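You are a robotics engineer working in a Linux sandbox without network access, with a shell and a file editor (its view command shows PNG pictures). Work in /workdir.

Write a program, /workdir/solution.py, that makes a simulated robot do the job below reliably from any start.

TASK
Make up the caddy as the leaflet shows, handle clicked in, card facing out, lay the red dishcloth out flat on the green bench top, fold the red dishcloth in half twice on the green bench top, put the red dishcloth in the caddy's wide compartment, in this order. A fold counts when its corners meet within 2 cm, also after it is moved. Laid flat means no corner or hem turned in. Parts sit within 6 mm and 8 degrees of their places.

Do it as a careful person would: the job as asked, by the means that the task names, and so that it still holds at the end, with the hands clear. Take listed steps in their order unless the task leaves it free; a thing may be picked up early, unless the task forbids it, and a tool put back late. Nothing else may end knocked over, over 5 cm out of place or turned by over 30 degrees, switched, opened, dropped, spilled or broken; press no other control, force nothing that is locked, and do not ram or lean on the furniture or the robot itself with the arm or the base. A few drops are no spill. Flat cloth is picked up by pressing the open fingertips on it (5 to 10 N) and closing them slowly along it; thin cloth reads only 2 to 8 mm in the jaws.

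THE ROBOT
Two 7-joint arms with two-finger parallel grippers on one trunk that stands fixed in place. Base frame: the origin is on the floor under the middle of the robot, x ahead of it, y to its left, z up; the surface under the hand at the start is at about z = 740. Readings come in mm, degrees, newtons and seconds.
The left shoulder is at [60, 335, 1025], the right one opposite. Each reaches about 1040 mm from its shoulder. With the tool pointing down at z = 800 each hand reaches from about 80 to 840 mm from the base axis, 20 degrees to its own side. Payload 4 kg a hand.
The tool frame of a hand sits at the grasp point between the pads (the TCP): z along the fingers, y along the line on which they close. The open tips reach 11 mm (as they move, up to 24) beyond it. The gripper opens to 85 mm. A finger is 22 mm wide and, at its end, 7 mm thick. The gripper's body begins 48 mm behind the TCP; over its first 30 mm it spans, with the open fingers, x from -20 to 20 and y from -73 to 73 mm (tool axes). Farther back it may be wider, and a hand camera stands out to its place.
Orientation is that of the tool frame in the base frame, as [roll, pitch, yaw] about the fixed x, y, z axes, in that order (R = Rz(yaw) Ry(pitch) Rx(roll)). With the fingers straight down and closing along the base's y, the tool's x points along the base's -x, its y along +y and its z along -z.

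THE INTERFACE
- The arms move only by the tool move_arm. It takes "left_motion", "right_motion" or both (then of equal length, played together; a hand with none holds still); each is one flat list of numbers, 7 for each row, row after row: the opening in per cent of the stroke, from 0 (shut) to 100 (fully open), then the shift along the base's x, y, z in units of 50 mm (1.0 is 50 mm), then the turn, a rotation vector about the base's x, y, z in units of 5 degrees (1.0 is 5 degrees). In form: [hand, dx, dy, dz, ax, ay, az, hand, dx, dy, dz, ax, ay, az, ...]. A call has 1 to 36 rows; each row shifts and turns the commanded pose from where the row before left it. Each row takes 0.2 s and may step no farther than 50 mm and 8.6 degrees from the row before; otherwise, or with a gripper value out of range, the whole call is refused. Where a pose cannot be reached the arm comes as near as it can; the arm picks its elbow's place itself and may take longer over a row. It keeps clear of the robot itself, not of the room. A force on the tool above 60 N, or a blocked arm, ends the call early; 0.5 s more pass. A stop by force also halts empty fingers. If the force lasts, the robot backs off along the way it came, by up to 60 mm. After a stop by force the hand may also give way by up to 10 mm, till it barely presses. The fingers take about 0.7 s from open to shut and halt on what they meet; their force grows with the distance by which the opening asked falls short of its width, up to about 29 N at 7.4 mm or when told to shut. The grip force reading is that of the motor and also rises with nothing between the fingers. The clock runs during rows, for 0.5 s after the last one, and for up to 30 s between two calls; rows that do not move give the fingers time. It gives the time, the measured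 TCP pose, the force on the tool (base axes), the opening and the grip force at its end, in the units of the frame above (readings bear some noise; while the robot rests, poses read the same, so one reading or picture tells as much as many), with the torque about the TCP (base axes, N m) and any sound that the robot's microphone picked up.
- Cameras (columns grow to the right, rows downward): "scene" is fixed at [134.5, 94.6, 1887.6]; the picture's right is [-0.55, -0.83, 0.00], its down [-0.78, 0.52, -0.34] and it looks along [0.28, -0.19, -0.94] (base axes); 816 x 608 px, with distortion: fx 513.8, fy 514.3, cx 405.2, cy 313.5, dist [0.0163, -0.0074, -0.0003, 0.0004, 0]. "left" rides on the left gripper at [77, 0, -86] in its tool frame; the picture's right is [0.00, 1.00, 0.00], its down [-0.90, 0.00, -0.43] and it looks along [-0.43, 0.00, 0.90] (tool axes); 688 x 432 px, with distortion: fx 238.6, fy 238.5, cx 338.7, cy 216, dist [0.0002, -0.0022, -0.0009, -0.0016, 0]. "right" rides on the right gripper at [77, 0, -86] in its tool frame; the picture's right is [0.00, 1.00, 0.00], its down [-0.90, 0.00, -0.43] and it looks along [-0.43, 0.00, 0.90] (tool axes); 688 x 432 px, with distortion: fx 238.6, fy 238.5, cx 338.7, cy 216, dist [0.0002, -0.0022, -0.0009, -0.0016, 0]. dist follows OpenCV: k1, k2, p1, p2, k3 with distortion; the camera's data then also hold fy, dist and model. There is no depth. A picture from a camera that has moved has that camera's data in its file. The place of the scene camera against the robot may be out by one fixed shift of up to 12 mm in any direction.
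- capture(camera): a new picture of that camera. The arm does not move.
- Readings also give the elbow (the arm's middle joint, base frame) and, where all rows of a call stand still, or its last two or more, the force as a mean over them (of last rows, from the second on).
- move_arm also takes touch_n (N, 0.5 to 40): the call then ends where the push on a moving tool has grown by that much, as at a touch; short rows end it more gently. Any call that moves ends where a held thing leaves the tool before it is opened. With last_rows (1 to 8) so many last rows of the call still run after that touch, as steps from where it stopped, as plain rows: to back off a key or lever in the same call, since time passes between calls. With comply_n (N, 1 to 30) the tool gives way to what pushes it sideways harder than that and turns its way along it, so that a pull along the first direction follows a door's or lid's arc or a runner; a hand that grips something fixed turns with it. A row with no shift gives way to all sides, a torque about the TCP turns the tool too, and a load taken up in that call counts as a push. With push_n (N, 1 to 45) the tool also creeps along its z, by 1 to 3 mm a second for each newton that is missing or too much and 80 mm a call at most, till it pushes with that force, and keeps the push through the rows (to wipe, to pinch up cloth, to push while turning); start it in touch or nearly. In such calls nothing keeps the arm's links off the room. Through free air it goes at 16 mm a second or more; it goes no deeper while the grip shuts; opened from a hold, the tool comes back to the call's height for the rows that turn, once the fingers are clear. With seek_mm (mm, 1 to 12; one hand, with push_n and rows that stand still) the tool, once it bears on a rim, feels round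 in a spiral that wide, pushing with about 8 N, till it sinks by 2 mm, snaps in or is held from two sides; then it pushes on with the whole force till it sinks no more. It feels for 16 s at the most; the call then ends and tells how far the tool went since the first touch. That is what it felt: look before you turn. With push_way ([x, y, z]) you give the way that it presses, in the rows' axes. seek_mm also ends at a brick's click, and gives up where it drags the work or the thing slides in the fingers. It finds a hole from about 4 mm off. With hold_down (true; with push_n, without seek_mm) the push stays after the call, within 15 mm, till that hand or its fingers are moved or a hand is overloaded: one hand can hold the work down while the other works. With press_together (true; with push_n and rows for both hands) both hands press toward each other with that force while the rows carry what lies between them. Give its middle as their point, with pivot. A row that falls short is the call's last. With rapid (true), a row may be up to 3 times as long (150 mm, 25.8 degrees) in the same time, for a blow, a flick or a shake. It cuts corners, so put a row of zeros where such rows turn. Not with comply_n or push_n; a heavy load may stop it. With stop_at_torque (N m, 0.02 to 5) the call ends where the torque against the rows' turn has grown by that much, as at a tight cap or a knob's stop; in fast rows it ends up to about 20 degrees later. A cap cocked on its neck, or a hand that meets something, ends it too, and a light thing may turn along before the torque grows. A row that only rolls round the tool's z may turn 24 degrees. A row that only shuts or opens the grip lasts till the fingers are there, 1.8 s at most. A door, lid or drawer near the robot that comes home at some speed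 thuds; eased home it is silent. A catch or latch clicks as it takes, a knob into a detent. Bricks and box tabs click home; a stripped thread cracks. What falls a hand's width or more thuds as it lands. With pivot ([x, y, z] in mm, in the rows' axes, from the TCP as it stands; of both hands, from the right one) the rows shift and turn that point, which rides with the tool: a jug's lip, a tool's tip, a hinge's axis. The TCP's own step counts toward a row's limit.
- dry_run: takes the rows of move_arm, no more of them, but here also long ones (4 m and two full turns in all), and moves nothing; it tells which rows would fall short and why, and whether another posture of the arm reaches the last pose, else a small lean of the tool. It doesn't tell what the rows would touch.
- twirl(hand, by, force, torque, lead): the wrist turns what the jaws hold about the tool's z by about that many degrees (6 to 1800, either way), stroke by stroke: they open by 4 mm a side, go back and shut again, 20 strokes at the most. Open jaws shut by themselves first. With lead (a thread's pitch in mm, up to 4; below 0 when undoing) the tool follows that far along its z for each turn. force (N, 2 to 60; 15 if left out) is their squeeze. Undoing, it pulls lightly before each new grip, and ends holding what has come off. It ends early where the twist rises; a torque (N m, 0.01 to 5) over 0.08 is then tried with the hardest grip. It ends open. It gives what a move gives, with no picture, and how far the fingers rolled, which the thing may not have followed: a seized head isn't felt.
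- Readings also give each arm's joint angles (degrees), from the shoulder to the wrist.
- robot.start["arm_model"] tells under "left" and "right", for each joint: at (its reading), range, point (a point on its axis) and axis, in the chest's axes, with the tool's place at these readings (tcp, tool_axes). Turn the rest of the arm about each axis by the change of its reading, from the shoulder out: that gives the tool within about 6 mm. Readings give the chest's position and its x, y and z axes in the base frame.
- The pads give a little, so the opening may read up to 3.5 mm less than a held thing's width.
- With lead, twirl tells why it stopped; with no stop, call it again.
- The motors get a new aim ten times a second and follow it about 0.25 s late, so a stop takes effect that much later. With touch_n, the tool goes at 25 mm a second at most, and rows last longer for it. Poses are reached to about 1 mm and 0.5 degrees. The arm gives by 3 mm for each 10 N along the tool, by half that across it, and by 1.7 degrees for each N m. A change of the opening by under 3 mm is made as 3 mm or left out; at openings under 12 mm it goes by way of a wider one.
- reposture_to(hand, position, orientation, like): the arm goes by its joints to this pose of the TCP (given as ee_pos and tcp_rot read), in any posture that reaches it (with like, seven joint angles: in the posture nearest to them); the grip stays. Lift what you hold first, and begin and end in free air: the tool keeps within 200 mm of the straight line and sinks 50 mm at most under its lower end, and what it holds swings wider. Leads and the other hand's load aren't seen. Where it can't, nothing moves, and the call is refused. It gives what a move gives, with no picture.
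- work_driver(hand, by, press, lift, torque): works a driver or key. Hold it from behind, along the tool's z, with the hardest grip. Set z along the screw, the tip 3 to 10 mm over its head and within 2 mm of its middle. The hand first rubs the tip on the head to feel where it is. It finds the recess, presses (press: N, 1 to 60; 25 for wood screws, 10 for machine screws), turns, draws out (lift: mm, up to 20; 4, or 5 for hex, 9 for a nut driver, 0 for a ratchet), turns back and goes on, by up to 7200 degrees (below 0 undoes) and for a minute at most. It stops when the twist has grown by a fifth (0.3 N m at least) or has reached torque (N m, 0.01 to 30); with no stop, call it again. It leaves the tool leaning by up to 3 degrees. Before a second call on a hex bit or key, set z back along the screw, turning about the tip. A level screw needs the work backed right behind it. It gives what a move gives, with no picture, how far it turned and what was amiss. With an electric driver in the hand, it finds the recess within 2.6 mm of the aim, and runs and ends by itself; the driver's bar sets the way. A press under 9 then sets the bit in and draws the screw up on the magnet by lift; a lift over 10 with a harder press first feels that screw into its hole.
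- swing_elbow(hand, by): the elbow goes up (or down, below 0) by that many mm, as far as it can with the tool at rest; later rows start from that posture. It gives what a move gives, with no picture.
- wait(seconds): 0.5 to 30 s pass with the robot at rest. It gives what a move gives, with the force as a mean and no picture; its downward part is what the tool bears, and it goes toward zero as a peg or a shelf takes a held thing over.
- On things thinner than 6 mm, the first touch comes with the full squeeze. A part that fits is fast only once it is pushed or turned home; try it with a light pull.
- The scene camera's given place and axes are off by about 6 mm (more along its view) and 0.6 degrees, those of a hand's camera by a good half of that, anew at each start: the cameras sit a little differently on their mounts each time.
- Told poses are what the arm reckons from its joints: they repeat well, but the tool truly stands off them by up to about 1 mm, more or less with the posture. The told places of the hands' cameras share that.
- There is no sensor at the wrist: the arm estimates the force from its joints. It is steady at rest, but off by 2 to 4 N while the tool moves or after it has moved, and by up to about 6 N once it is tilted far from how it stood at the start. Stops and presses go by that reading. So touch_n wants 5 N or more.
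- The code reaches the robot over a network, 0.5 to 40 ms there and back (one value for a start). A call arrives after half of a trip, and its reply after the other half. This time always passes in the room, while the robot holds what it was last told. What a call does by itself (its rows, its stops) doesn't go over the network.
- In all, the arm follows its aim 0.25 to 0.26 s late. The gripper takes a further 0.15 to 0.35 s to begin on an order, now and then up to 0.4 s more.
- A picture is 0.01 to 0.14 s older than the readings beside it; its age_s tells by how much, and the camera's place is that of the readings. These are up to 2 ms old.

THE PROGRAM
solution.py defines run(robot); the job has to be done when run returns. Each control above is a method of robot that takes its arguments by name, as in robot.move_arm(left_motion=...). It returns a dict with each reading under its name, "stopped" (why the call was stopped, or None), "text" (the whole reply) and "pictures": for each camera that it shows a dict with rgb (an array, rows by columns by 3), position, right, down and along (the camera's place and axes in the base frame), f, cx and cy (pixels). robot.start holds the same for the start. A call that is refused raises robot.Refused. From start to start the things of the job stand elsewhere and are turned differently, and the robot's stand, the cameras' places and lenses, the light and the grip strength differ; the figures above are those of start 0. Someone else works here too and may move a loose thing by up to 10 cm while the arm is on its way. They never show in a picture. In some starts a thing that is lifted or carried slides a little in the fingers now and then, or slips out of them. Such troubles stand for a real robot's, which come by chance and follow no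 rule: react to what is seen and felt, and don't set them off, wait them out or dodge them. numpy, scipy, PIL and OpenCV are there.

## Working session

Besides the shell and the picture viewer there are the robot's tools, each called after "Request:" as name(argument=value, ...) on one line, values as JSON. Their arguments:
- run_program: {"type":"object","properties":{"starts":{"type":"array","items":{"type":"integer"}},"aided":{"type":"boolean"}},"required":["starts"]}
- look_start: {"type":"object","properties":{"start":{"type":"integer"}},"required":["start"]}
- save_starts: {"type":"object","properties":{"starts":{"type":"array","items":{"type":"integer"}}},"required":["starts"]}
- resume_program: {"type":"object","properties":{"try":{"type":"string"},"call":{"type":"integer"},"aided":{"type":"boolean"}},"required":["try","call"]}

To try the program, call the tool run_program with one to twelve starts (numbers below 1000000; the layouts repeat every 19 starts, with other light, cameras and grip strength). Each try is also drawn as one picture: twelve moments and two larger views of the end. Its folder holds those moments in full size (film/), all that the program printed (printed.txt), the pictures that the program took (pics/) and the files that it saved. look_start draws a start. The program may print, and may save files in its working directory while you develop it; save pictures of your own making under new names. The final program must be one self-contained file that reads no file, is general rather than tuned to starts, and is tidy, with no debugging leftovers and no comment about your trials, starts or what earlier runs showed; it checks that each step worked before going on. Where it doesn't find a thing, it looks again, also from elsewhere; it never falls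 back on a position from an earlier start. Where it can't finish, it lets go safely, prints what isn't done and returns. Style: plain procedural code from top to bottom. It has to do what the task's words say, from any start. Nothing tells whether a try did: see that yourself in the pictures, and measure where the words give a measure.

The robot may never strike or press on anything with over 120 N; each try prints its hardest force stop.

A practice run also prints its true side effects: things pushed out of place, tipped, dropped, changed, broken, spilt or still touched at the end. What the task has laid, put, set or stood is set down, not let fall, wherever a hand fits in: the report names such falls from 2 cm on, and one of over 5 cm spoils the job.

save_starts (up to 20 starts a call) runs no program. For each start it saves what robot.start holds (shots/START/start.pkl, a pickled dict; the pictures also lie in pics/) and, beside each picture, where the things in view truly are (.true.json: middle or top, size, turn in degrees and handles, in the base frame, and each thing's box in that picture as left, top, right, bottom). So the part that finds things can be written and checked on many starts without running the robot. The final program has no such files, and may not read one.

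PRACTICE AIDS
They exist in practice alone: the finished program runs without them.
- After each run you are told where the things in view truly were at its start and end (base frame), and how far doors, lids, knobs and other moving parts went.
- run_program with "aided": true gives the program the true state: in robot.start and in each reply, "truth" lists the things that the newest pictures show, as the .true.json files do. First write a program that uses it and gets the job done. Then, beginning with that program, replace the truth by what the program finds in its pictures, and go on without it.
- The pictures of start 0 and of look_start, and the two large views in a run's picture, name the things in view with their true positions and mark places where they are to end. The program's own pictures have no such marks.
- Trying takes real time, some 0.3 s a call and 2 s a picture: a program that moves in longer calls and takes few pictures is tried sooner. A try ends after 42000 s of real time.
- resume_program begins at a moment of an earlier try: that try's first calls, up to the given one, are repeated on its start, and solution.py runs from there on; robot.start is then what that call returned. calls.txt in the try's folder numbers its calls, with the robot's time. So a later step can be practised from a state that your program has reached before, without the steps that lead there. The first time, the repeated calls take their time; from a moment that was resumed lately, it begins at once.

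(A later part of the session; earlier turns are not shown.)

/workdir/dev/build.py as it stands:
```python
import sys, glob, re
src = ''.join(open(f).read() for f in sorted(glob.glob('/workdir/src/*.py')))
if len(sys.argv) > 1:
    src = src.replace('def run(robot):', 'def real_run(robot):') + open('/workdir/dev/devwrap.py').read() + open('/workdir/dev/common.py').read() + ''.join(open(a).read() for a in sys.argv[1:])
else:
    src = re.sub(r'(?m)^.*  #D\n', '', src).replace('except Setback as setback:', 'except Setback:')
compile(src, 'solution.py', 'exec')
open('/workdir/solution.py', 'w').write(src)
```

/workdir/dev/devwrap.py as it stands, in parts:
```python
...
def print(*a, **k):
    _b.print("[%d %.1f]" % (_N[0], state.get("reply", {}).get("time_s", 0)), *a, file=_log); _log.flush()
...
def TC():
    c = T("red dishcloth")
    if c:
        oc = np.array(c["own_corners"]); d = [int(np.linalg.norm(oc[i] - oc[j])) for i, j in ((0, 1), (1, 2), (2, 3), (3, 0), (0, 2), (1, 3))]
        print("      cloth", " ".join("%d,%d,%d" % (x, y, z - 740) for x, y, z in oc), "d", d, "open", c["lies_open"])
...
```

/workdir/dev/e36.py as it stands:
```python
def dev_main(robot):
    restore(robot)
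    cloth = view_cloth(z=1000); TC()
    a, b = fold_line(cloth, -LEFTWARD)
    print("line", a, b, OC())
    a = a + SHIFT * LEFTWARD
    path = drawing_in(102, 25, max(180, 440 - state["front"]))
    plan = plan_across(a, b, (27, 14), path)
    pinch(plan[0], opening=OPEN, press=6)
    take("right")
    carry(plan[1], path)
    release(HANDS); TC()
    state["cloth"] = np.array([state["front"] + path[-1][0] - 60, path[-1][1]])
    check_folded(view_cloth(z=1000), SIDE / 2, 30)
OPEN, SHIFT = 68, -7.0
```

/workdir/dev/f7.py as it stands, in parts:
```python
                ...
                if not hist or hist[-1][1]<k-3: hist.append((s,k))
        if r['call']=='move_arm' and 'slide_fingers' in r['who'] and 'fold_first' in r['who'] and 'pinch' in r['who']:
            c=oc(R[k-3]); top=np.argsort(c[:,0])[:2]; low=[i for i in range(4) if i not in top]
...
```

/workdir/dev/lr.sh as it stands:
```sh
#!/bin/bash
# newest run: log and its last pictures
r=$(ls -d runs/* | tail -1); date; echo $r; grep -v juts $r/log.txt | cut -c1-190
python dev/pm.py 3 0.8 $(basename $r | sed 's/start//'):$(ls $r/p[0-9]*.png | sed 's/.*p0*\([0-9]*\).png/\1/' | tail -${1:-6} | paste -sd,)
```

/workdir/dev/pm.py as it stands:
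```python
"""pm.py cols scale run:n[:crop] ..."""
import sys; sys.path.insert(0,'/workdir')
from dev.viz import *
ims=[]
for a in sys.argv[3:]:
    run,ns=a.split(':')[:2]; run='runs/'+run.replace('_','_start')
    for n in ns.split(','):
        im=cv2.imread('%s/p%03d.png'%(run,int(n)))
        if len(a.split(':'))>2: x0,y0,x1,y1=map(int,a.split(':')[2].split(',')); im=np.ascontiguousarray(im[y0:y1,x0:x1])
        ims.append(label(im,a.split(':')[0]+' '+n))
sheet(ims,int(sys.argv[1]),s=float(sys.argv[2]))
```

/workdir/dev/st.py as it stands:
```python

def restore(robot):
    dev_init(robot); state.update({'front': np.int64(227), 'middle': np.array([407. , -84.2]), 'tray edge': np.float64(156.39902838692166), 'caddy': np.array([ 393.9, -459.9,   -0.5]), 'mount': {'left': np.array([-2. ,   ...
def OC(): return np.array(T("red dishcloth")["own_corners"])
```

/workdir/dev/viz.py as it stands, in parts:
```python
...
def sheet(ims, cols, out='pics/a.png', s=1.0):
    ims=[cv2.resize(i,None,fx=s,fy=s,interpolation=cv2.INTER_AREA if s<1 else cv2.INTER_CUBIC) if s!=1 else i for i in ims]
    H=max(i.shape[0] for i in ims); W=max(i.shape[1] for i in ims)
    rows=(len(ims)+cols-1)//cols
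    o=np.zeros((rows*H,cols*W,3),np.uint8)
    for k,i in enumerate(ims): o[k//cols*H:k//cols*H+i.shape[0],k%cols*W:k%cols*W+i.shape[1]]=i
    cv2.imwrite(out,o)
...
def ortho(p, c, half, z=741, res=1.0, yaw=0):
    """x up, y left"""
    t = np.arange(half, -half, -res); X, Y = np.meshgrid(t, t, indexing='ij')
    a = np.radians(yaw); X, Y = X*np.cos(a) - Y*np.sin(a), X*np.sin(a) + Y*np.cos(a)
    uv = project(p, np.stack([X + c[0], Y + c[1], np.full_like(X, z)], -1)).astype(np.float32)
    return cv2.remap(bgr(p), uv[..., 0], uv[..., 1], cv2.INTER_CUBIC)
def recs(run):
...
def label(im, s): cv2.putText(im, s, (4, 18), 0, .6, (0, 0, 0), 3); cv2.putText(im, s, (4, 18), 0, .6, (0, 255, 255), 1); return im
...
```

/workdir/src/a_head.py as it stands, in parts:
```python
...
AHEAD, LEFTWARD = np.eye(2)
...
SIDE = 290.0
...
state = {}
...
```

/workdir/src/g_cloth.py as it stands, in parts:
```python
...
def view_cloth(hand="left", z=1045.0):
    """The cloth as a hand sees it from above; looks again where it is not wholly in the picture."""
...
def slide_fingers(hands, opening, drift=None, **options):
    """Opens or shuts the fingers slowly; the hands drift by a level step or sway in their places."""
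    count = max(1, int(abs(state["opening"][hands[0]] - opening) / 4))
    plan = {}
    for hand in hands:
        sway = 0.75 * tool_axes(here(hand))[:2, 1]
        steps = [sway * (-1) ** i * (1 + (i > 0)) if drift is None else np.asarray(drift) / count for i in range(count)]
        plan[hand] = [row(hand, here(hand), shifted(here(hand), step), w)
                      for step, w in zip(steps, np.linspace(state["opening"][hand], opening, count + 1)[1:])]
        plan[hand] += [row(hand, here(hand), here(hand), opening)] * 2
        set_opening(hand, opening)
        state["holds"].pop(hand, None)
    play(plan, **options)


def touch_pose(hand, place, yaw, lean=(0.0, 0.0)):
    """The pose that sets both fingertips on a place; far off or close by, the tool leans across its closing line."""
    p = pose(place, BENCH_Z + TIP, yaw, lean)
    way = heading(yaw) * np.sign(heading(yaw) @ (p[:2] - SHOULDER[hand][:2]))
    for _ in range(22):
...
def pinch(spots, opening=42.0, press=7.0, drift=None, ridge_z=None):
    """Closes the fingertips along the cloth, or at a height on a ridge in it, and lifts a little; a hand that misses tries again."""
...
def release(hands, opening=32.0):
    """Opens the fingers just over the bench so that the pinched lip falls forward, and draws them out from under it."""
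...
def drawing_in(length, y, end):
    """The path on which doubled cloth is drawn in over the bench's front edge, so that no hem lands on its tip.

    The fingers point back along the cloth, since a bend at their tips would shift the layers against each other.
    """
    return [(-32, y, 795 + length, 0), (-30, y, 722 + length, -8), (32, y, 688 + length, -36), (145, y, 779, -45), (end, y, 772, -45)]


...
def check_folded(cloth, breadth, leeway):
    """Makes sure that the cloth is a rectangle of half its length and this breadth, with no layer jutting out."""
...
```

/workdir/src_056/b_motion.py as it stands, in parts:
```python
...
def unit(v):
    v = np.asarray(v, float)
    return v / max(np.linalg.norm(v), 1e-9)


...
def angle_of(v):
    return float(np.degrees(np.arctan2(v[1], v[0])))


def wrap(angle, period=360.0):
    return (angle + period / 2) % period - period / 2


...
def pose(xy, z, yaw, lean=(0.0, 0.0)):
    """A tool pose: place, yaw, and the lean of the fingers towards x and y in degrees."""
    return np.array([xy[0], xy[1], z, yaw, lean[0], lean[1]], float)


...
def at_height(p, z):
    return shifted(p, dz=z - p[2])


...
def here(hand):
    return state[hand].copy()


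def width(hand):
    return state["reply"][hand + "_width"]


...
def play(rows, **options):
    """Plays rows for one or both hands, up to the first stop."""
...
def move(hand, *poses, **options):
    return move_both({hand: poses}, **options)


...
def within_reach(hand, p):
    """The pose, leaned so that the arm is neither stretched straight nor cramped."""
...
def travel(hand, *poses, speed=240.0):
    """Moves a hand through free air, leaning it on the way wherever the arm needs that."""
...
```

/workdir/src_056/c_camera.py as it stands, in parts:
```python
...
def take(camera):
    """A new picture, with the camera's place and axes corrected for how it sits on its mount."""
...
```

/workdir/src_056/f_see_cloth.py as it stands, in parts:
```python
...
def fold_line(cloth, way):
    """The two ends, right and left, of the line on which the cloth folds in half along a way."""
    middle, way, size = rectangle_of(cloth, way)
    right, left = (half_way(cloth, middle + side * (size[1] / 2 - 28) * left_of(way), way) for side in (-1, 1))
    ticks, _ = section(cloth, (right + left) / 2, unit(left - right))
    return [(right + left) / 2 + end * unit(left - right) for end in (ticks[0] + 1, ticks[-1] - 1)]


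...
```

View /workdir/pics/a.png

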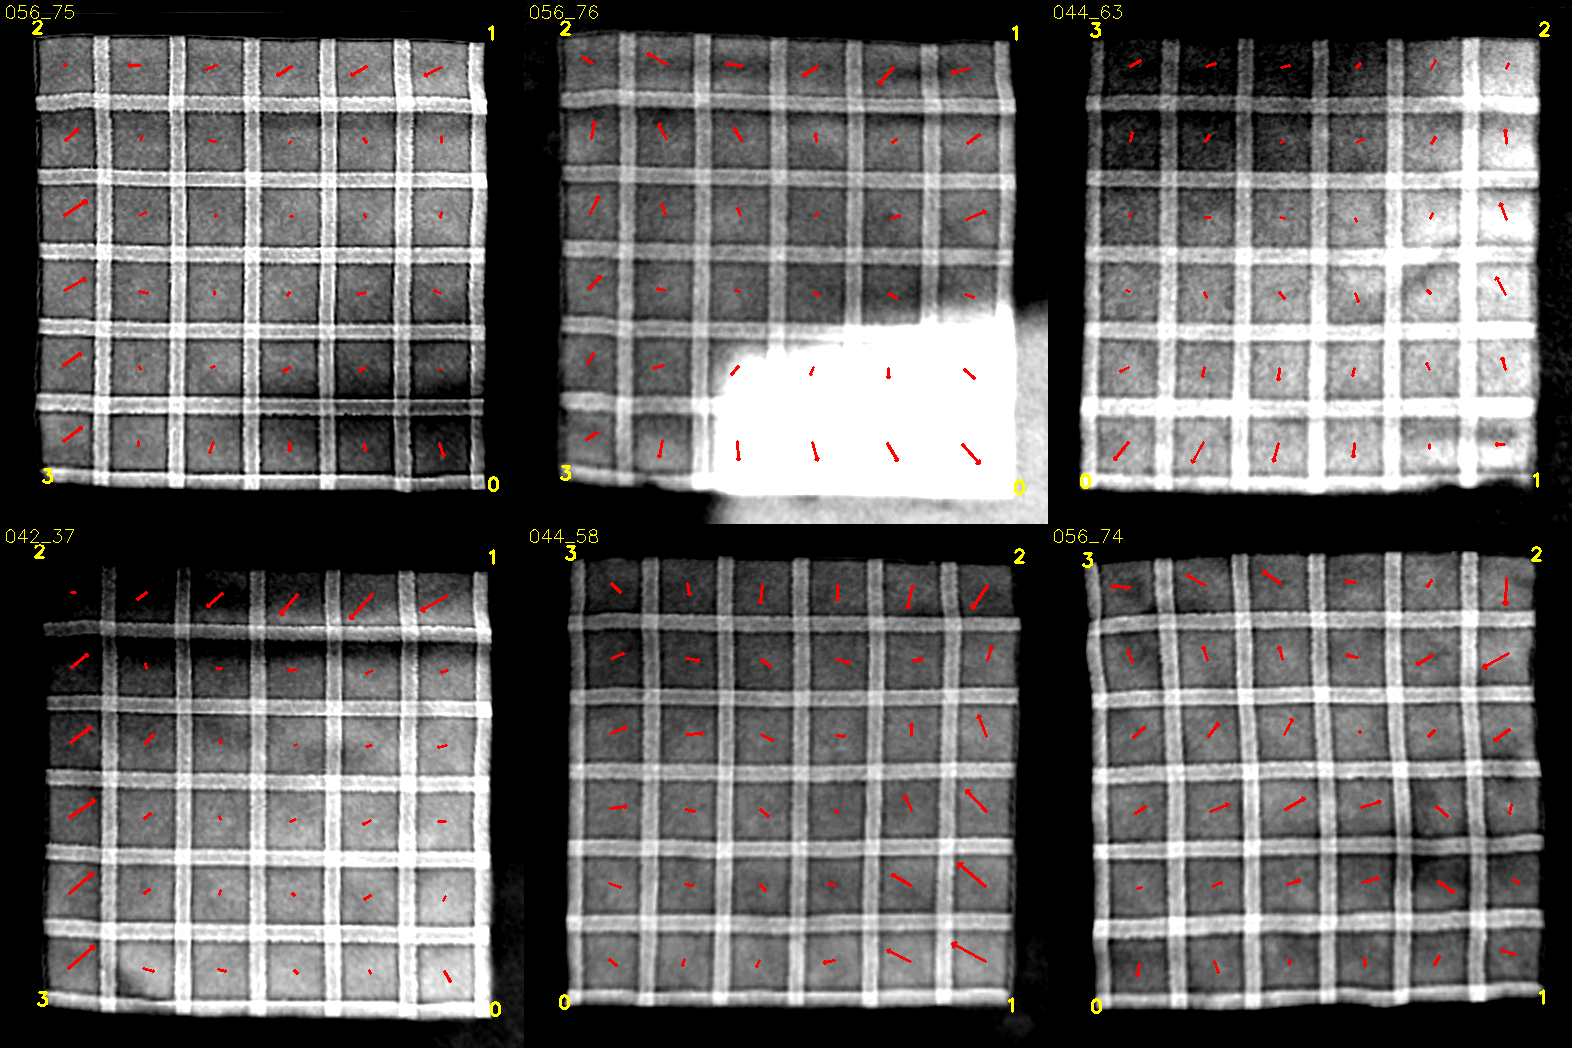

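```bash
cd /workdir; cat > dev/f9.py <<'EOF'
import sys,glob; sys.path.insert(0,'/workdir')
from dev.viz import *
rows=[]
for d in sorted(glob.glob('/workdir/runs/05[6]_start*')+glob.glob('/workdir/runs/044_start*')):
    for r in recs(d):
        t=tr(r,'red dishcloth')
        if not t or r['call']!='move_arm': continue
        c=np.array(t['own_corners']); D=lambda i,j: np.linalg.norm(c[i]-c[j])
        rows.append((max(D(0,2),D(1,3)),D(0,2),D(1,3),d[-11:],r['n'],r['who'][1:5],c[:,2].max()))
rows.sort(key=lambda x:-x[0])
for x in rows[:8]: print('%.0f %.0f'%x[1:3],*x[3:])
print()
for x in [x for x in rows if x[2]>x[1]][:5]: print('%.0f %.0f'%x[1:3],*x[3:])
EOF
python dev/f9.py
```

```text
422 312 056_start76 212 ['move_both', 'spread', 'lay_by_hem', 'lay_out_flat'] 742.0
421 313 056_start76 221 ['press_on', 'pinch', 'lay_by_hem', 'lay_out_flat'] 741.0
421 408 044_start64 335 ['move_both', 'spread', 'lay_by_hem', 'lay_out_flat'] 742.0
421 313 056_start76 213 ['move_both', 'spread', 'lay_by_hem', 'lay_out_flat'] 742.0
421 313 056_start76 214 ['move_both', 'move', 'travel', 'go_to'] 742.0
421 313 056_start76 215 ['move_both', 'move', 'travel', 'go_to'] 742.0
421 313 056_start76 219 ['move_both', 'come_over', 'pinch', 'lay_by_hem'] 742.0
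421 313 056_start76 220 ['move_both', 'press_on', 'pinch', 'lay_by_hem'] 742.0

410 414 044_start58 633 ['move_both', 'spread', 'lay_by_hem', 'lay_out_flat'] 747.0
413 414 044_start58 329 ['move_both', 'spread', 'lay_by_hem', 'lay_out_flat'] 745.0
411 414 056_start78 274 ['move_both', 'spread', 'lay_by_hem', 'lay_out_flat'] 752.0
410 414 056_start69 645 ['move_both', 'spread', 'lay_by_hem', 'lay_out_flat'] 745.0
410 413 056_start78 275 ['move_both', 'spread', 'lay_by_hem', 'lay_out_flat'] 752.0
```

```bash
cd /workdir; cat > dev/f10.py <<'EOF'
"""fold-1 views: strips at the near edge, profile of redness; offset by picture against truth and outcome"""
import sys,glob; sys.path.insert(0,'/workdir')
from dev.viz import *
m=lib(); m.__dict__['print']=lambda *a,**k:None
oc=lambda r: np.array(tr(r,'red dishcloth')['own_corners'])
ims=[]
for run in sys.argv[1:]:
  for d in sorted(glob.glob('/workdir/runs/%s_start*'%run)):
    R=recs(d)
    ks=[k for k,r in enumerate(R) if r['call']=='capture' and 'fold_first' in r['who'] and 'view_cloth' in r['who']]
    if not ks: continue
    k=ks[0]; r=R[k]; c=oc(r)
    k0=next(j for j,q in enumerate(R) if 'fold_first' in q['who']); top=np.argsort(oc(R[k0-1])[:,0])[:2]; low=[i for i in range(4) if i not in top]
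    tR,tL=sorted(top,key=lambda i:c[i,1]); lR,lL=sorted(low,key=lambda i:c[i,1])
    o=(c[tR,1]-c[lR,1]+c[tL,1]-c[lL,1])/2
    e=[q for q in R[k:k+22] if 'fold_second' in q['who'] and 'release' in q['who']]
    sp=max(np.linalg.norm(a-b) for a in oc(e[0]) for b in oc(e[0])) if e else 0
    p=pic(r); mid=c[:,:2].mean(0)+[70,0]
    im=ortho(p,mid,170,743,0.65)[125:400]
    ims.append(label(im,'%s o=%+.1f -> %.0f'%(d[-11:],o,sp)))
sheet(ims,3)
EOF
python dev/f10.py 042 044
```

```text
(no output)
```

View /workdir/pics/a.png

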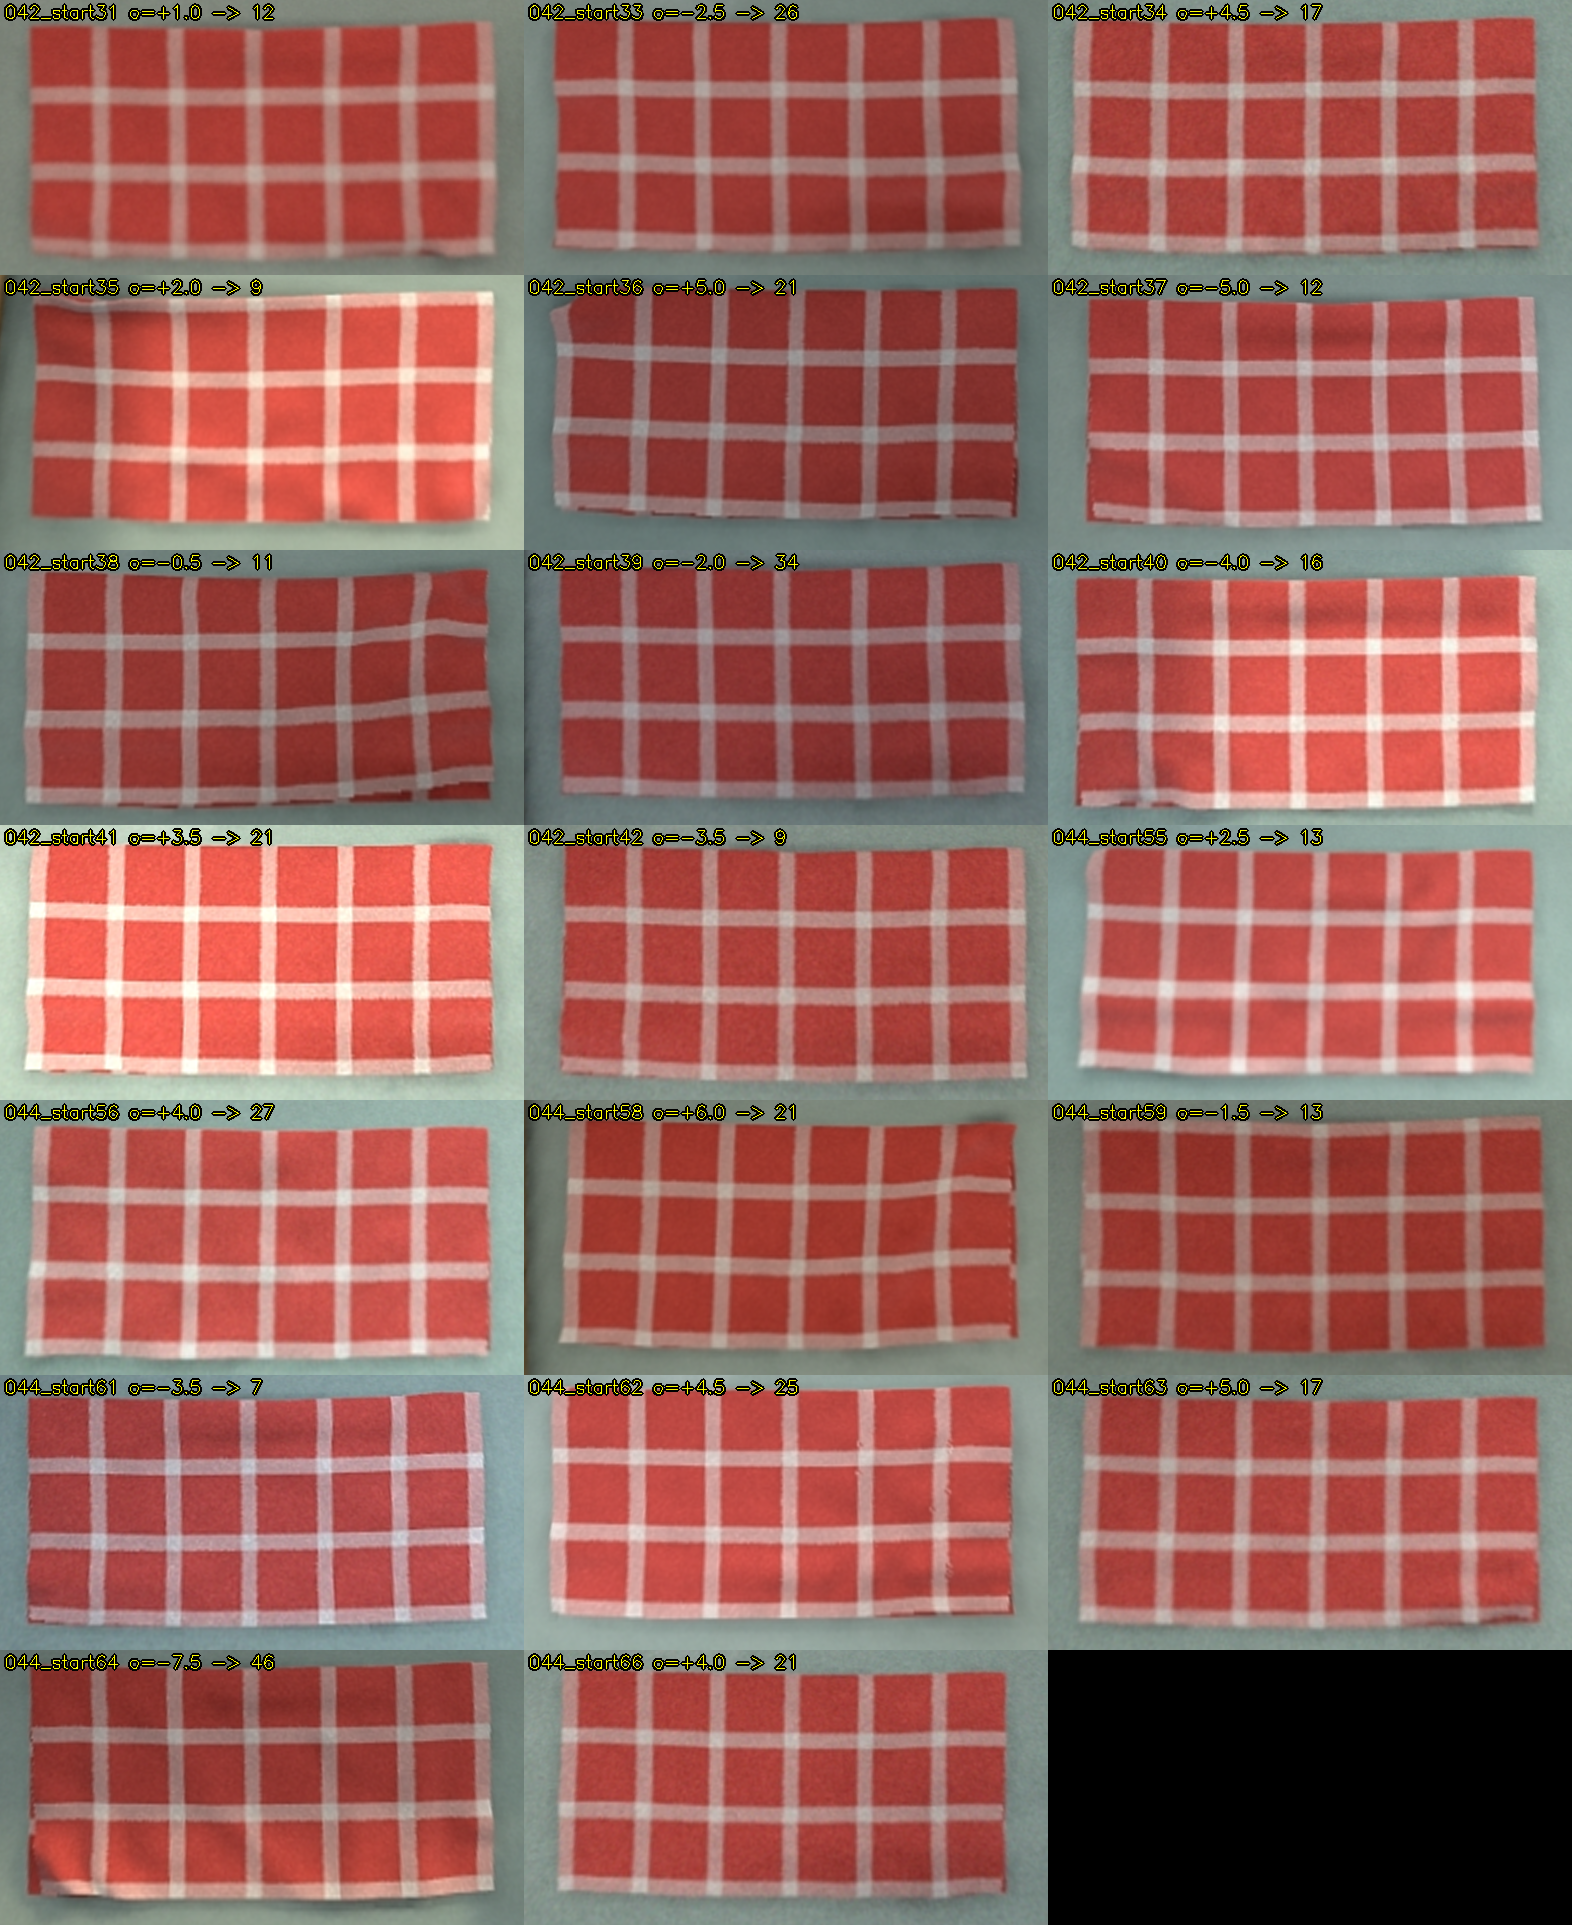

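```bash
cd /workdir; python - <<'EOF'
import sys,glob; sys.path.insert(0,'/workdir')
from dev.viz import *
import collections
C=collections.Counter()
for d in glob.glob('runs/04[24]_start*')+glob.glob('runs/056_start*'):
    for r in recs(d):
        if 'slide_fingers' in r['who'] and r['call']=='move_arm':
            C[(r['who'][r['who'].index('slide_fingers')+1], (r['stopped'] or '')[:70])]+=1
for k,v in C.most_common(): print(v,k)
EOF
cat dev/ed.py
```

```text
449 ('pinch', '')
194 ('spread', '')
22 ('raise_ridge', '')
2 ('pinch', 'stopped in row 3 (right hand): the held thing left the tool; the comma')
1 ('pinch', 'stopped in row 3 (left hand): the held thing left the tool; the comman')
1 ('pinch', 'stopped in row 11 (left hand): the held thing left the tool; the comma')
def sub(f, a, b):
    s=open(f).read(); assert s.count(a)==1, (f,a,s.count(a)); open(f,'w').write(s.replace(a,b))
def cut(f, a, b, new):
    s=open(f).read(); i=s.index(a); j=s.index(b,i) if b else len(s); open(f,'w').write(s[:i]+new+s[j:])
A,B,C,D,E,F,G=['/workdir/src/'+n+'.py' for n in 'a_head b_motion c_camera d_see_parts e_assembly f_see_cloth g_cloth'.split()]
```

```bash
cd /workdir; python - <<'EOF'
from dev.ed import *
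sub(G,'''        state["holds"].pop(hand, None)
    play(plan, **options)


def touch_pose''','''        state["holds"].pop(hand, None)
    while plan[hands[0]]:
        stopped = play(plan, **options)["stopped"] or ""
        done = int(stopped.split()[3]) if stopped.startswith("stopped in row") and "left the tool" in stopped else count + 2
        plan = {hand: rows[done:] for hand, rows in plan.items()}


def touch_pose''')
EOF
sed -i 's/^OPEN, SHIFT = .*/OPEN, SHIFT = 64, -1.5/' dev/e36.py; python dev/build.py dev/st.py dev/e36.py
```

```text
(no output)
```

Request:
resume_program(try="runs/044_start58", call=251, aided=true)

```text
start 58: the program ran to its end; ended at 495 s after 18 calls; force stops 0; side effects: none; picture: runs/061_start58/film.png
truly, at the start (base frame, mm): teal caddy middle [415.0, -329.0, 760.0], turned -100.0 degrees; white caddy insert middle [430.0, 270.0, 771.0], turned 0.0 degrees; dish gel bottle middle [329.0, 342.0, 810.0], turned -90.0 degrees; scouring powder tub middle [330.0, 270.0, 796.0], turned -90.0 degrees; pot brush middle [330.0, 198.0, 790.0], turned -90.0 degrees; combo price card middle [262.0, 320.0, 773.0], turned -90.0 degrees; green scouring pad middle [262.0, 208.0, 771.0], turned -90.0 degrees; teal caddy handle middle [495.0, 271.0, 811.0], turned 0.0 degrees; red dishcloth middle [467.0, 36.0, 757.0], its own corners [[432.0, 108.0, 742.0], [371.0, -2.0, 750.0], [437.0, -30.0, 765.0], [591.0, 84.0, 741.0]], 32% lying open; green bench top top [620.0, -35.0, 740.0], turned 90.0 degrees; caddy's wide compartment top [395.0, -377.0, 744.0], turned -100.0 degrees; caddy parts tray middle [380.0, 270.0, 755.0], turned -90.0 degrees; caddy leaflet middle [739.0, -46.0, 873.0], turned -105.0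 degrees
truly, at the end (base frame, mm): teal caddy middle [392.0, -448.0, 760.0], turned 0.0 degrees; white caddy insert middle [284.0, -460.0, 769.0], turned 0.0 degrees; dish gel bottle middle [277.0, -525.0, 808.0], turned 0.0 degrees; scouring powder tub middle [277.0, -461.0, 794.0], turned 0.0 degrees; pot brush middle [277.0, -395.0, 788.0], turned -1.0 degrees; combo price card middle [443.0, -569.0, 779.0], turned 0.0 degrees; green scouring pad middle [443.0, -340.0, 777.0], turned -1.0 degrees; teal caddy handle middle [334.0, -459.0, 809.0], turned 0.0 degrees; red dishcloth middle [373.0, 12.0, 744.0], its own corners [[312.0, -55.0, 751.0], [317.0, -72.0, 741.0], [295.0, -65.0, 741.0], [312.0, -53.0, 748.0]], 29% lying open; green bench top top [620.0, -35.0, 740.0], turned 90.0 degrees; caddy's wide compartment top [442.0, -460.0, 744.0], turned 0.0 degrees; caddy parts tray middle [379.0, 270.0, 755.0], turned -90.0 degrees; caddy leaflet middle [740.0, -46.0, 873.0], turned -105.0 degrees
```

```bash
cd /workdir; grep -v juts runs/061_start58/log.txt | cut -c1-220 | tail -12
```

```text
 [ 335.  131.  743.]]
[8 473.7] pinch [('left', array([467. , -15.8, 767.6, 178.8, -11.8,   0.1]), 10.1), ('right', array([352.6, -11.5, 769.3, 178.5,  12.5,  -0. ]), 8.4)]
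[8 473.7]       cloth 337,110,7 328,-128,3 330,-136,1 337,107,3 d [238, 8, 243, 5, 246, 235] open 0.43
[9 475.1]    lifted [7.2, 4.0]
[12 480.5] hangs [(array([195.1,  80.4, 896.7, 269.8,  -0.2, -10.9]), 6.1), (array([194.6, -30.8, 896.7, 269.8,   0. ,  11.1]), 4.0)]
[12 480.5]       cloth 188,-57,20 207,-59,19 196,-50,-3 188,-54,19 d [19, 26, 23, 3, 25, 19] open 0.07
[13 484.0] laid [(array([440.2,  80.7, 771.6, 270.3, -44.8, -11.1]), 4.8), (array([440.6, -29.9, 771.6, 270.1, -44.9,  11.1]), 4.0)]
[13 484.0]       cloth 310,-56,11 317,-73,1 295,-66,1 311,-54,8 d [20, 23, 21, 3, 20, 21] open 0.27
[15 487.7]       cloth 312,-55,11 317,-72,1 295,-65,1 312,-53,8 d [20, 23, 21, 3, 22, 20] open 0.29
[18 495.4]    see: area 0.30 whole ['1:141/f3'] open 0.29
[18 495.4] FOLDED [165.2 165.4] 1.18 jut 24.6
[18 495.4]       cloth 312,-55,11 317,-72,1 295,-65,1 312,-53,8 d [20, 23, 21, 3, 22, 20] open 0.29
```

```bash
cd /workdir; grep -v juts runs/057_start58/log.txt | cut -c1-200; ls runs/057_start58/p*.png; python dev/pm.py 4 0.6 057_58:$(ls runs/057_start58/p[0-9]*.png | sed 's/.*p0*\([0-9]*\).png/\1/' | tail -8 | paste -sd,)
```

```text
[2 460.9]    see: area 0.53 whole ['0:3/f3', '0:145/f2', '2:142/f6', '2:1/f6'] open 0.52
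[2 460.9]       cloth 336,137,7 336,-158,3 337,-164,1 335,131,3 d [295, 6, 295, 7, 301, 289] open 0.52
[7 471.4] pinch [('left', array([403.4, -13.9, 766.2, 177.7,   0.3,  -0.1]), 3.6)]
[7 471.4]       cloth 339,108,8 350,-135,3 351,-142,1 337,103,3 d [243, 7, 245, 7, 250, 238] open 0.4
[8 472.3]    lifted [3.6]
[13 478.1]       cloth 341,80,8 352,-103,3 353,-109,1 339,74,3 d [183, 6, 183, 8, 189, 177] open 0.3
[15 479.7]       cloth 333,-3,40 354,-49,37 365,-16,22 339,-3,37 d [50, 37, 32, 6, 38, 48] open 0.08
[17 482.6]       cloth 398,-82,39 435,-57,34 401,-46,20 396,-75,34 d [44, 38, 32, 8, 40, 42] open 0.08
[20 488.9]       cloth 203,-42,19 240,-11,16 203,-4,0 202,-34,14 d [48, 40, 33, 9, 42, 44] open 0.08
[21 492.4]       cloth 306,-47,6 308,-34,1 293,-22,1 306,-43,4 d [14, 19, 24, 4, 28, 9] open 0.26
[26 500.7]       cloth 309,-45,7 310,-34,1 295,-21,1 308,-43,5 d [12, 19, 25, 3, 28, 10] open 0.27
[30 508.6]    see: area 0.28 whole ['2:144/f12', '1:194/f8', '1:141/f5'] open 0.27
[30 508.6] FOLDED [162.2 162.8] 1.13 jut 14.3
[30 508.6]       cloth 309,-45,7 310,-34,1 295,-21,1 308,-43,5 d [12, 19, 25, 3, 28, 10] open 0.27
runs/057_start58/p002.png
runs/057_start58/p009.png
runs/057_start58/p011.png
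runs/057_start58/p013.png
runs/057_start58/p015.png
runs/057_start58/p017.png
runs/057_start58/p023.png
runs/057_start58/p026.png
runs/057_start58/p030.png
```

View /workdir/pics/a.png

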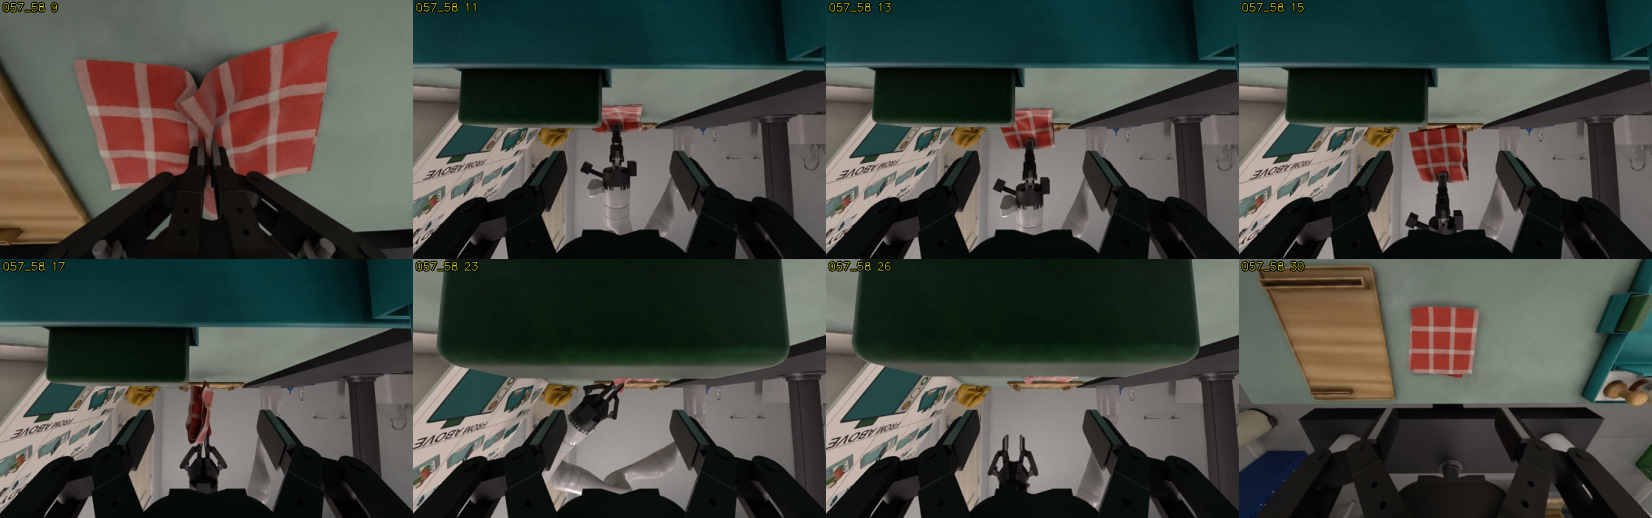

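```bash
cd /workdir; cat > dev/e37.py <<'EOF'
def dev_main(robot):
    restore(robot)
    cloth = view_cloth(z=1000); TC()
    a, b = fold_line(cloth, -LEFTWARD)
    turn = wrap(angle_of(b - a), 180)
    hand = "left"
    pinch({hand: touch_pose(hand, b + INSET * unit(a - b) + SHIFT * LEFTWARD, 180 + turn)}, OPEN, 6)
    take("left")
    travel(hand, at_height(here(hand), 920), speed=120); TC()
    path = drawing_in(105, 25 + 72 - INSET, max(180, 440 - state["front"]))
    st = [within_reach(hand, pose((state["front"] + x, y), z, 270, lean * AHEAD)) for x, y, z, lean in path]
    travel(hand, pose(here(hand), 920, 270)); TC()
    move(hand, st[0], speed=180); TC()
    move(hand, *st[1:], speed=140); TC(); print(width(hand))
    release([hand]); TC()
    state["cloth"] = np.array([state["front"] + path[-1][0] - 60, path[-1][1]])
    check_folded(view_cloth(z=1000), SIDE / 2, 30)
OPEN, INSET, SHIFT = 68, 48, -2.5
EOF
python dev/build.py dev/st.py dev/e37.py
```

```text
(no output)
```

Request:
resume_program(try="runs/044_start58", call=251, aided=true)

```text
start 58: the program ran to its end; ended at 490 s after 17 calls; force stops 0; side effects: none; picture: runs/062_start58/film.png
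truly, at the start (base frame, mm): teal caddy middle [415.0, -329.0, 760.0], turned -100.0 degrees; white caddy insert middle [430.0, 270.0, 771.0], turned 0.0 degrees; dish gel bottle middle [329.0, 342.0, 810.0], turned -90.0 degrees; scouring powder tub middle [330.0, 270.0, 796.0], turned -90.0 degrees; pot brush middle [330.0, 198.0, 790.0], turned -90.0 degrees; combo price card middle [262.0, 320.0, 773.0], turned -90.0 degrees; green scouring pad middle [262.0, 208.0, 771.0], turned -90.0 degrees; teal caddy handle middle [495.0, 271.0, 811.0], turned 0.0 degrees; red dishcloth middle [467.0, 36.0, 757.0], its own corners [[432.0, 108.0, 742.0], [371.0, -2.0, 750.0], [437.0, -30.0, 765.0], [591.0, 84.0, 741.0]], 32% lying open; green bench top top [620.0, -35.0, 740.0], turned 90.0 degrees; caddy's wide compartment top [395.0, -377.0, 744.0], turned -100.0 degrees; caddy parts tray middle [380.0, 270.0, 755.0], turned -90.0 degrees; caddy leaflet middle [739.0, -46.0, 873.0], turned -105.0 degrees
truly, at the end (base frame, mm): teal caddy middle [392.0, -448.0, 760.0], turned 0.0 degrees; white caddy insert middle [284.0, -460.0, 769.0], turned 0.0 degrees; dish gel bottle middle [277.0, -525.0, 808.0], turned 0.0 degrees; scouring powder tub middle [277.0, -461.0, 794.0], turned 0.0 degrees; pot brush middle [277.0, -395.0, 788.0], turned -1.0 degrees; combo price card middle [443.0, -569.0, 779.0], turned 0.0 degrees; green scouring pad middle [443.0, -340.0, 777.0], turned -1.0 degrees; teal caddy handle middle [334.0, -459.0, 809.0], turned 0.0 degrees; red dishcloth middle [377.0, 28.0, 744.0], its own corners [[306.0, -42.0, 749.0], [305.0, -34.0, 741.0], [298.0, -31.0, 742.0], [300.0, -34.0, 749.0]], 27% lying open; green bench top top [620.0, -35.0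, 740.0], turned 90.0 degrees; caddy's wide compartment top [442.0, -460.0, 744.0], turned 0.0 degrees; caddy parts tray middle [379.0, 270.0, 755.0], turned -90.0 degrees; caddy leaflet middle [740.0, -46.0, 873.0], turned -105.0 degrees
```

```bash
cd /workdir; bash dev/lr.sh 3
```

```text
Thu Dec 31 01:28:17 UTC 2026
runs/062_start58
[2 460.9]    see: area 0.53 whole ['0:4/f2', '0:145/f2', '2:142/f5', '2:2/f6'] open 0.52
[2 460.9]       cloth 336,137,7 336,-158,3 337,-164,1 335,131,3 d [295, 6, 295, 7, 301, 289] open 0.52
[7 471.4] pinch [('left', array([426.8, -16.8, 766.2, 178. ,   0.2,   0.1]), 4.0)]
[7 471.4]       cloth 353,116,7 340,-134,3 341,-140,1 351,111,3 d [250, 6, 251, 6, 256, 245] open 0.41
[8 472.3]    lifted [4.0]
[10 474.2]       cloth 348,-17,31 365,-39,29 368,-20,20 360,-18,25 d [27, 21, 9, 13, 23, 21] open 0.08
[11 477.1]       cloth 446,-85,28 461,-53,26 443,-64,18 441,-74,22 d [35, 22, 10, 13, 23, 29] open 0.08
[12 479.0]       cloth 206,-18,9 224,18,6 205,6,-1 201,-9,3 d [40, 23, 16, 11, 26, 35] open 0.08
[13 482.5]       cloth 304,-43,10 304,-35,1 297,-31,2 299,-35,9 d [12, 8, 8, 9, 16, 9] open 0.26
[13 482.5] 3.6
[15 486.3]       cloth 306,-42,9 305,-34,1 298,-31,2 300,-34,9 d [11, 7, 7, 10, 15, 9] open 0.27
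[17 489.8]    see: area 0.28 whole ['2:148/f7', '1:199/f5', '0:143/f7'] open 0.27
[17 489.8] FOLDED [157.3 158.8] 1.12 jut 9.4
[17 489.8]       cloth 306,-42,9 305,-34,1 298,-31,2 300,-34,9 d [11, 7, 7, 10, 15, 9] open 0.27
```

View /workdir/pics/a.png

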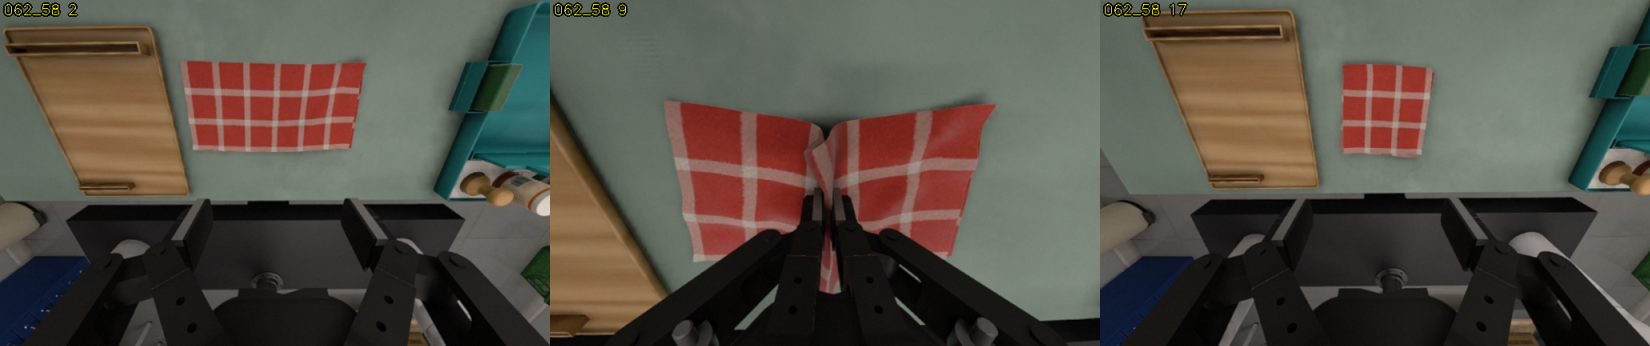

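```bash
cd /workdir; sed -i 's/^OPEN, INSET, SHIFT = .*/OPEN, INSET, SHIFT = 70, 38, 2.0/' dev/e37.py; python dev/build.py dev/st.py dev/e37.py
```

```text
(no output)
```

Request:
resume_program(try="runs/044_start58", call=251, aided=true)

```text
start 58: the program ran to its end; ended at 490 s after 17 calls; force stops 0; side effects: none; picture: runs/063_start58/film.png
truly, at the start (base frame, mm): teal caddy middle [415.0, -329.0, 760.0], turned -100.0 degrees; white caddy insert middle [430.0, 270.0, 771.0], turned 0.0 degrees; dish gel bottle middle [329.0, 342.0, 810.0], turned -90.0 degrees; scouring powder tub middle [330.0, 270.0, 796.0], turned -90.0 degrees; pot brush middle [330.0, 198.0, 790.0], turned -90.0 degrees; combo price card middle [262.0, 320.0, 773.0], turned -90.0 degrees; green scouring pad middle [262.0, 208.0, 771.0], turned -90.0 degrees; teal caddy handle middle [495.0, 271.0, 811.0], turned 0.0 degrees; red dishcloth middle [467.0, 36.0, 757.0], its own corners [[432.0, 108.0, 742.0], [371.0, -2.0, 750.0], [437.0, -30.0, 765.0], [591.0, 84.0, 741.0]], 32% lying open; green bench top top [620.0, -35.0, 740.0], turned 90.0 degrees; caddy's wide compartment top [395.0, -377.0, 744.0], turned -100.0 degrees; caddy parts tray middle [380.0, 270.0, 755.0], turned -90.0 degrees; caddy leaflet middle [739.0, -46.0, 873.0], turned -105.0 degrees
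truly, at the end (base frame, mm): teal caddy middle [392.0, -448.0, 760.0], turned 0.0 degrees; white caddy insert middle [284.0, -460.0, 769.0], turned 0.0 degrees; dish gel bottle middle [277.0, -525.0, 808.0], turned 0.0 degrees; scouring powder tub middle [277.0, -461.0, 794.0], turned 0.0 degrees; pot brush middle [277.0, -395.0, 788.0], turned -1.0 degrees; combo price card middle [443.0, -569.0, 779.0], turned 0.0 degrees; green scouring pad middle [443.0, -340.0, 777.0], turned -1.0 degrees; teal caddy handle middle [334.0, -459.0, 809.0], turned 0.0 degrees; red dishcloth middle [376.0, 36.0, 753.0], its own corners [[303.0, -24.0, 747.0], [402.0, 49.0, 741.0], [380.0, 38.0, 741.0], [311.0, -40.0, 746.0]], 23% lying open; green bench top top [620.0, -35.0, 740.0], turned 90.0 degrees; caddy's wide compartment top [442.0, -460.0, 744.0], turned 0.0 degrees; caddy parts tray middle [379.0, 270.0, 755.0], turned -90.0 degrees; caddy leaflet middle [740.0, -46.0, 873.0], turned -105.0 degrees
```

```bash
cd /workdir; bash dev/lr.sh 3
```

```text
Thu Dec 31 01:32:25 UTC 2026
runs/063_start58
[2 460.9]    see: area 0.53 whole ['0:2/f3', '0:145/f1', '2:142/f5', '2:0/f6'] open 0.52
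[2 460.9]       cloth 336,137,7 336,-158,3 337,-164,1 335,131,3 d [295, 6, 295, 7, 301, 289] open 0.52
[7 471.6] pinch [('left', array([438.4, -13.6, 766.3, 177.9,   0.2,  -0.2]), 4.4)]
[7 471.6]       cloth 363,124,7 352,-140,3 353,-147,1 360,118,3 d [264, 7, 265, 7, 271, 258] open 0.42
[8 472.5]    lifted [4.4]
[10 474.4]       cloth 376,38,28 376,-37,23 395,-44,6 369,35,32 d [75, 26, 87, 8, 87, 72] open 0.1
[11 477.3]       cloth 405,-93,28 480,-61,22 472,-41,3 416,-100,33 d [81, 28, 86, 13, 88, 75] open 0.11
[12 479.4]       cloth 137,-7,12 240,18,3 253,33,1 146,-18,16 d [106, 19, 119, 14, 123, 101] open 0.12
[13 482.9]       cloth 303,-25,6 402,49,1 380,37,1 310,-40,6 d [123, 25, 104, 16, 98, 128] open 0.23
[13 482.9] 3.6
[15 486.6]       cloth 303,-24,7 402,49,1 380,38,1 311,-40,6 d [123, 24, 104, 17, 99, 127] open 0.23
[17 490.1]    see: area 0.26 whole ['2:101/f6', '1:65/f6', '2:103/f7'] open 0.23
[17 490.1] FOLDED [154.4 151.2] 1.04 jut 8.4
[17 490.1]       cloth 303,-24,7 402,49,1 380,38,1 311,-40,6 d [123, 24, 104, 17, 99, 127] open 0.23
```

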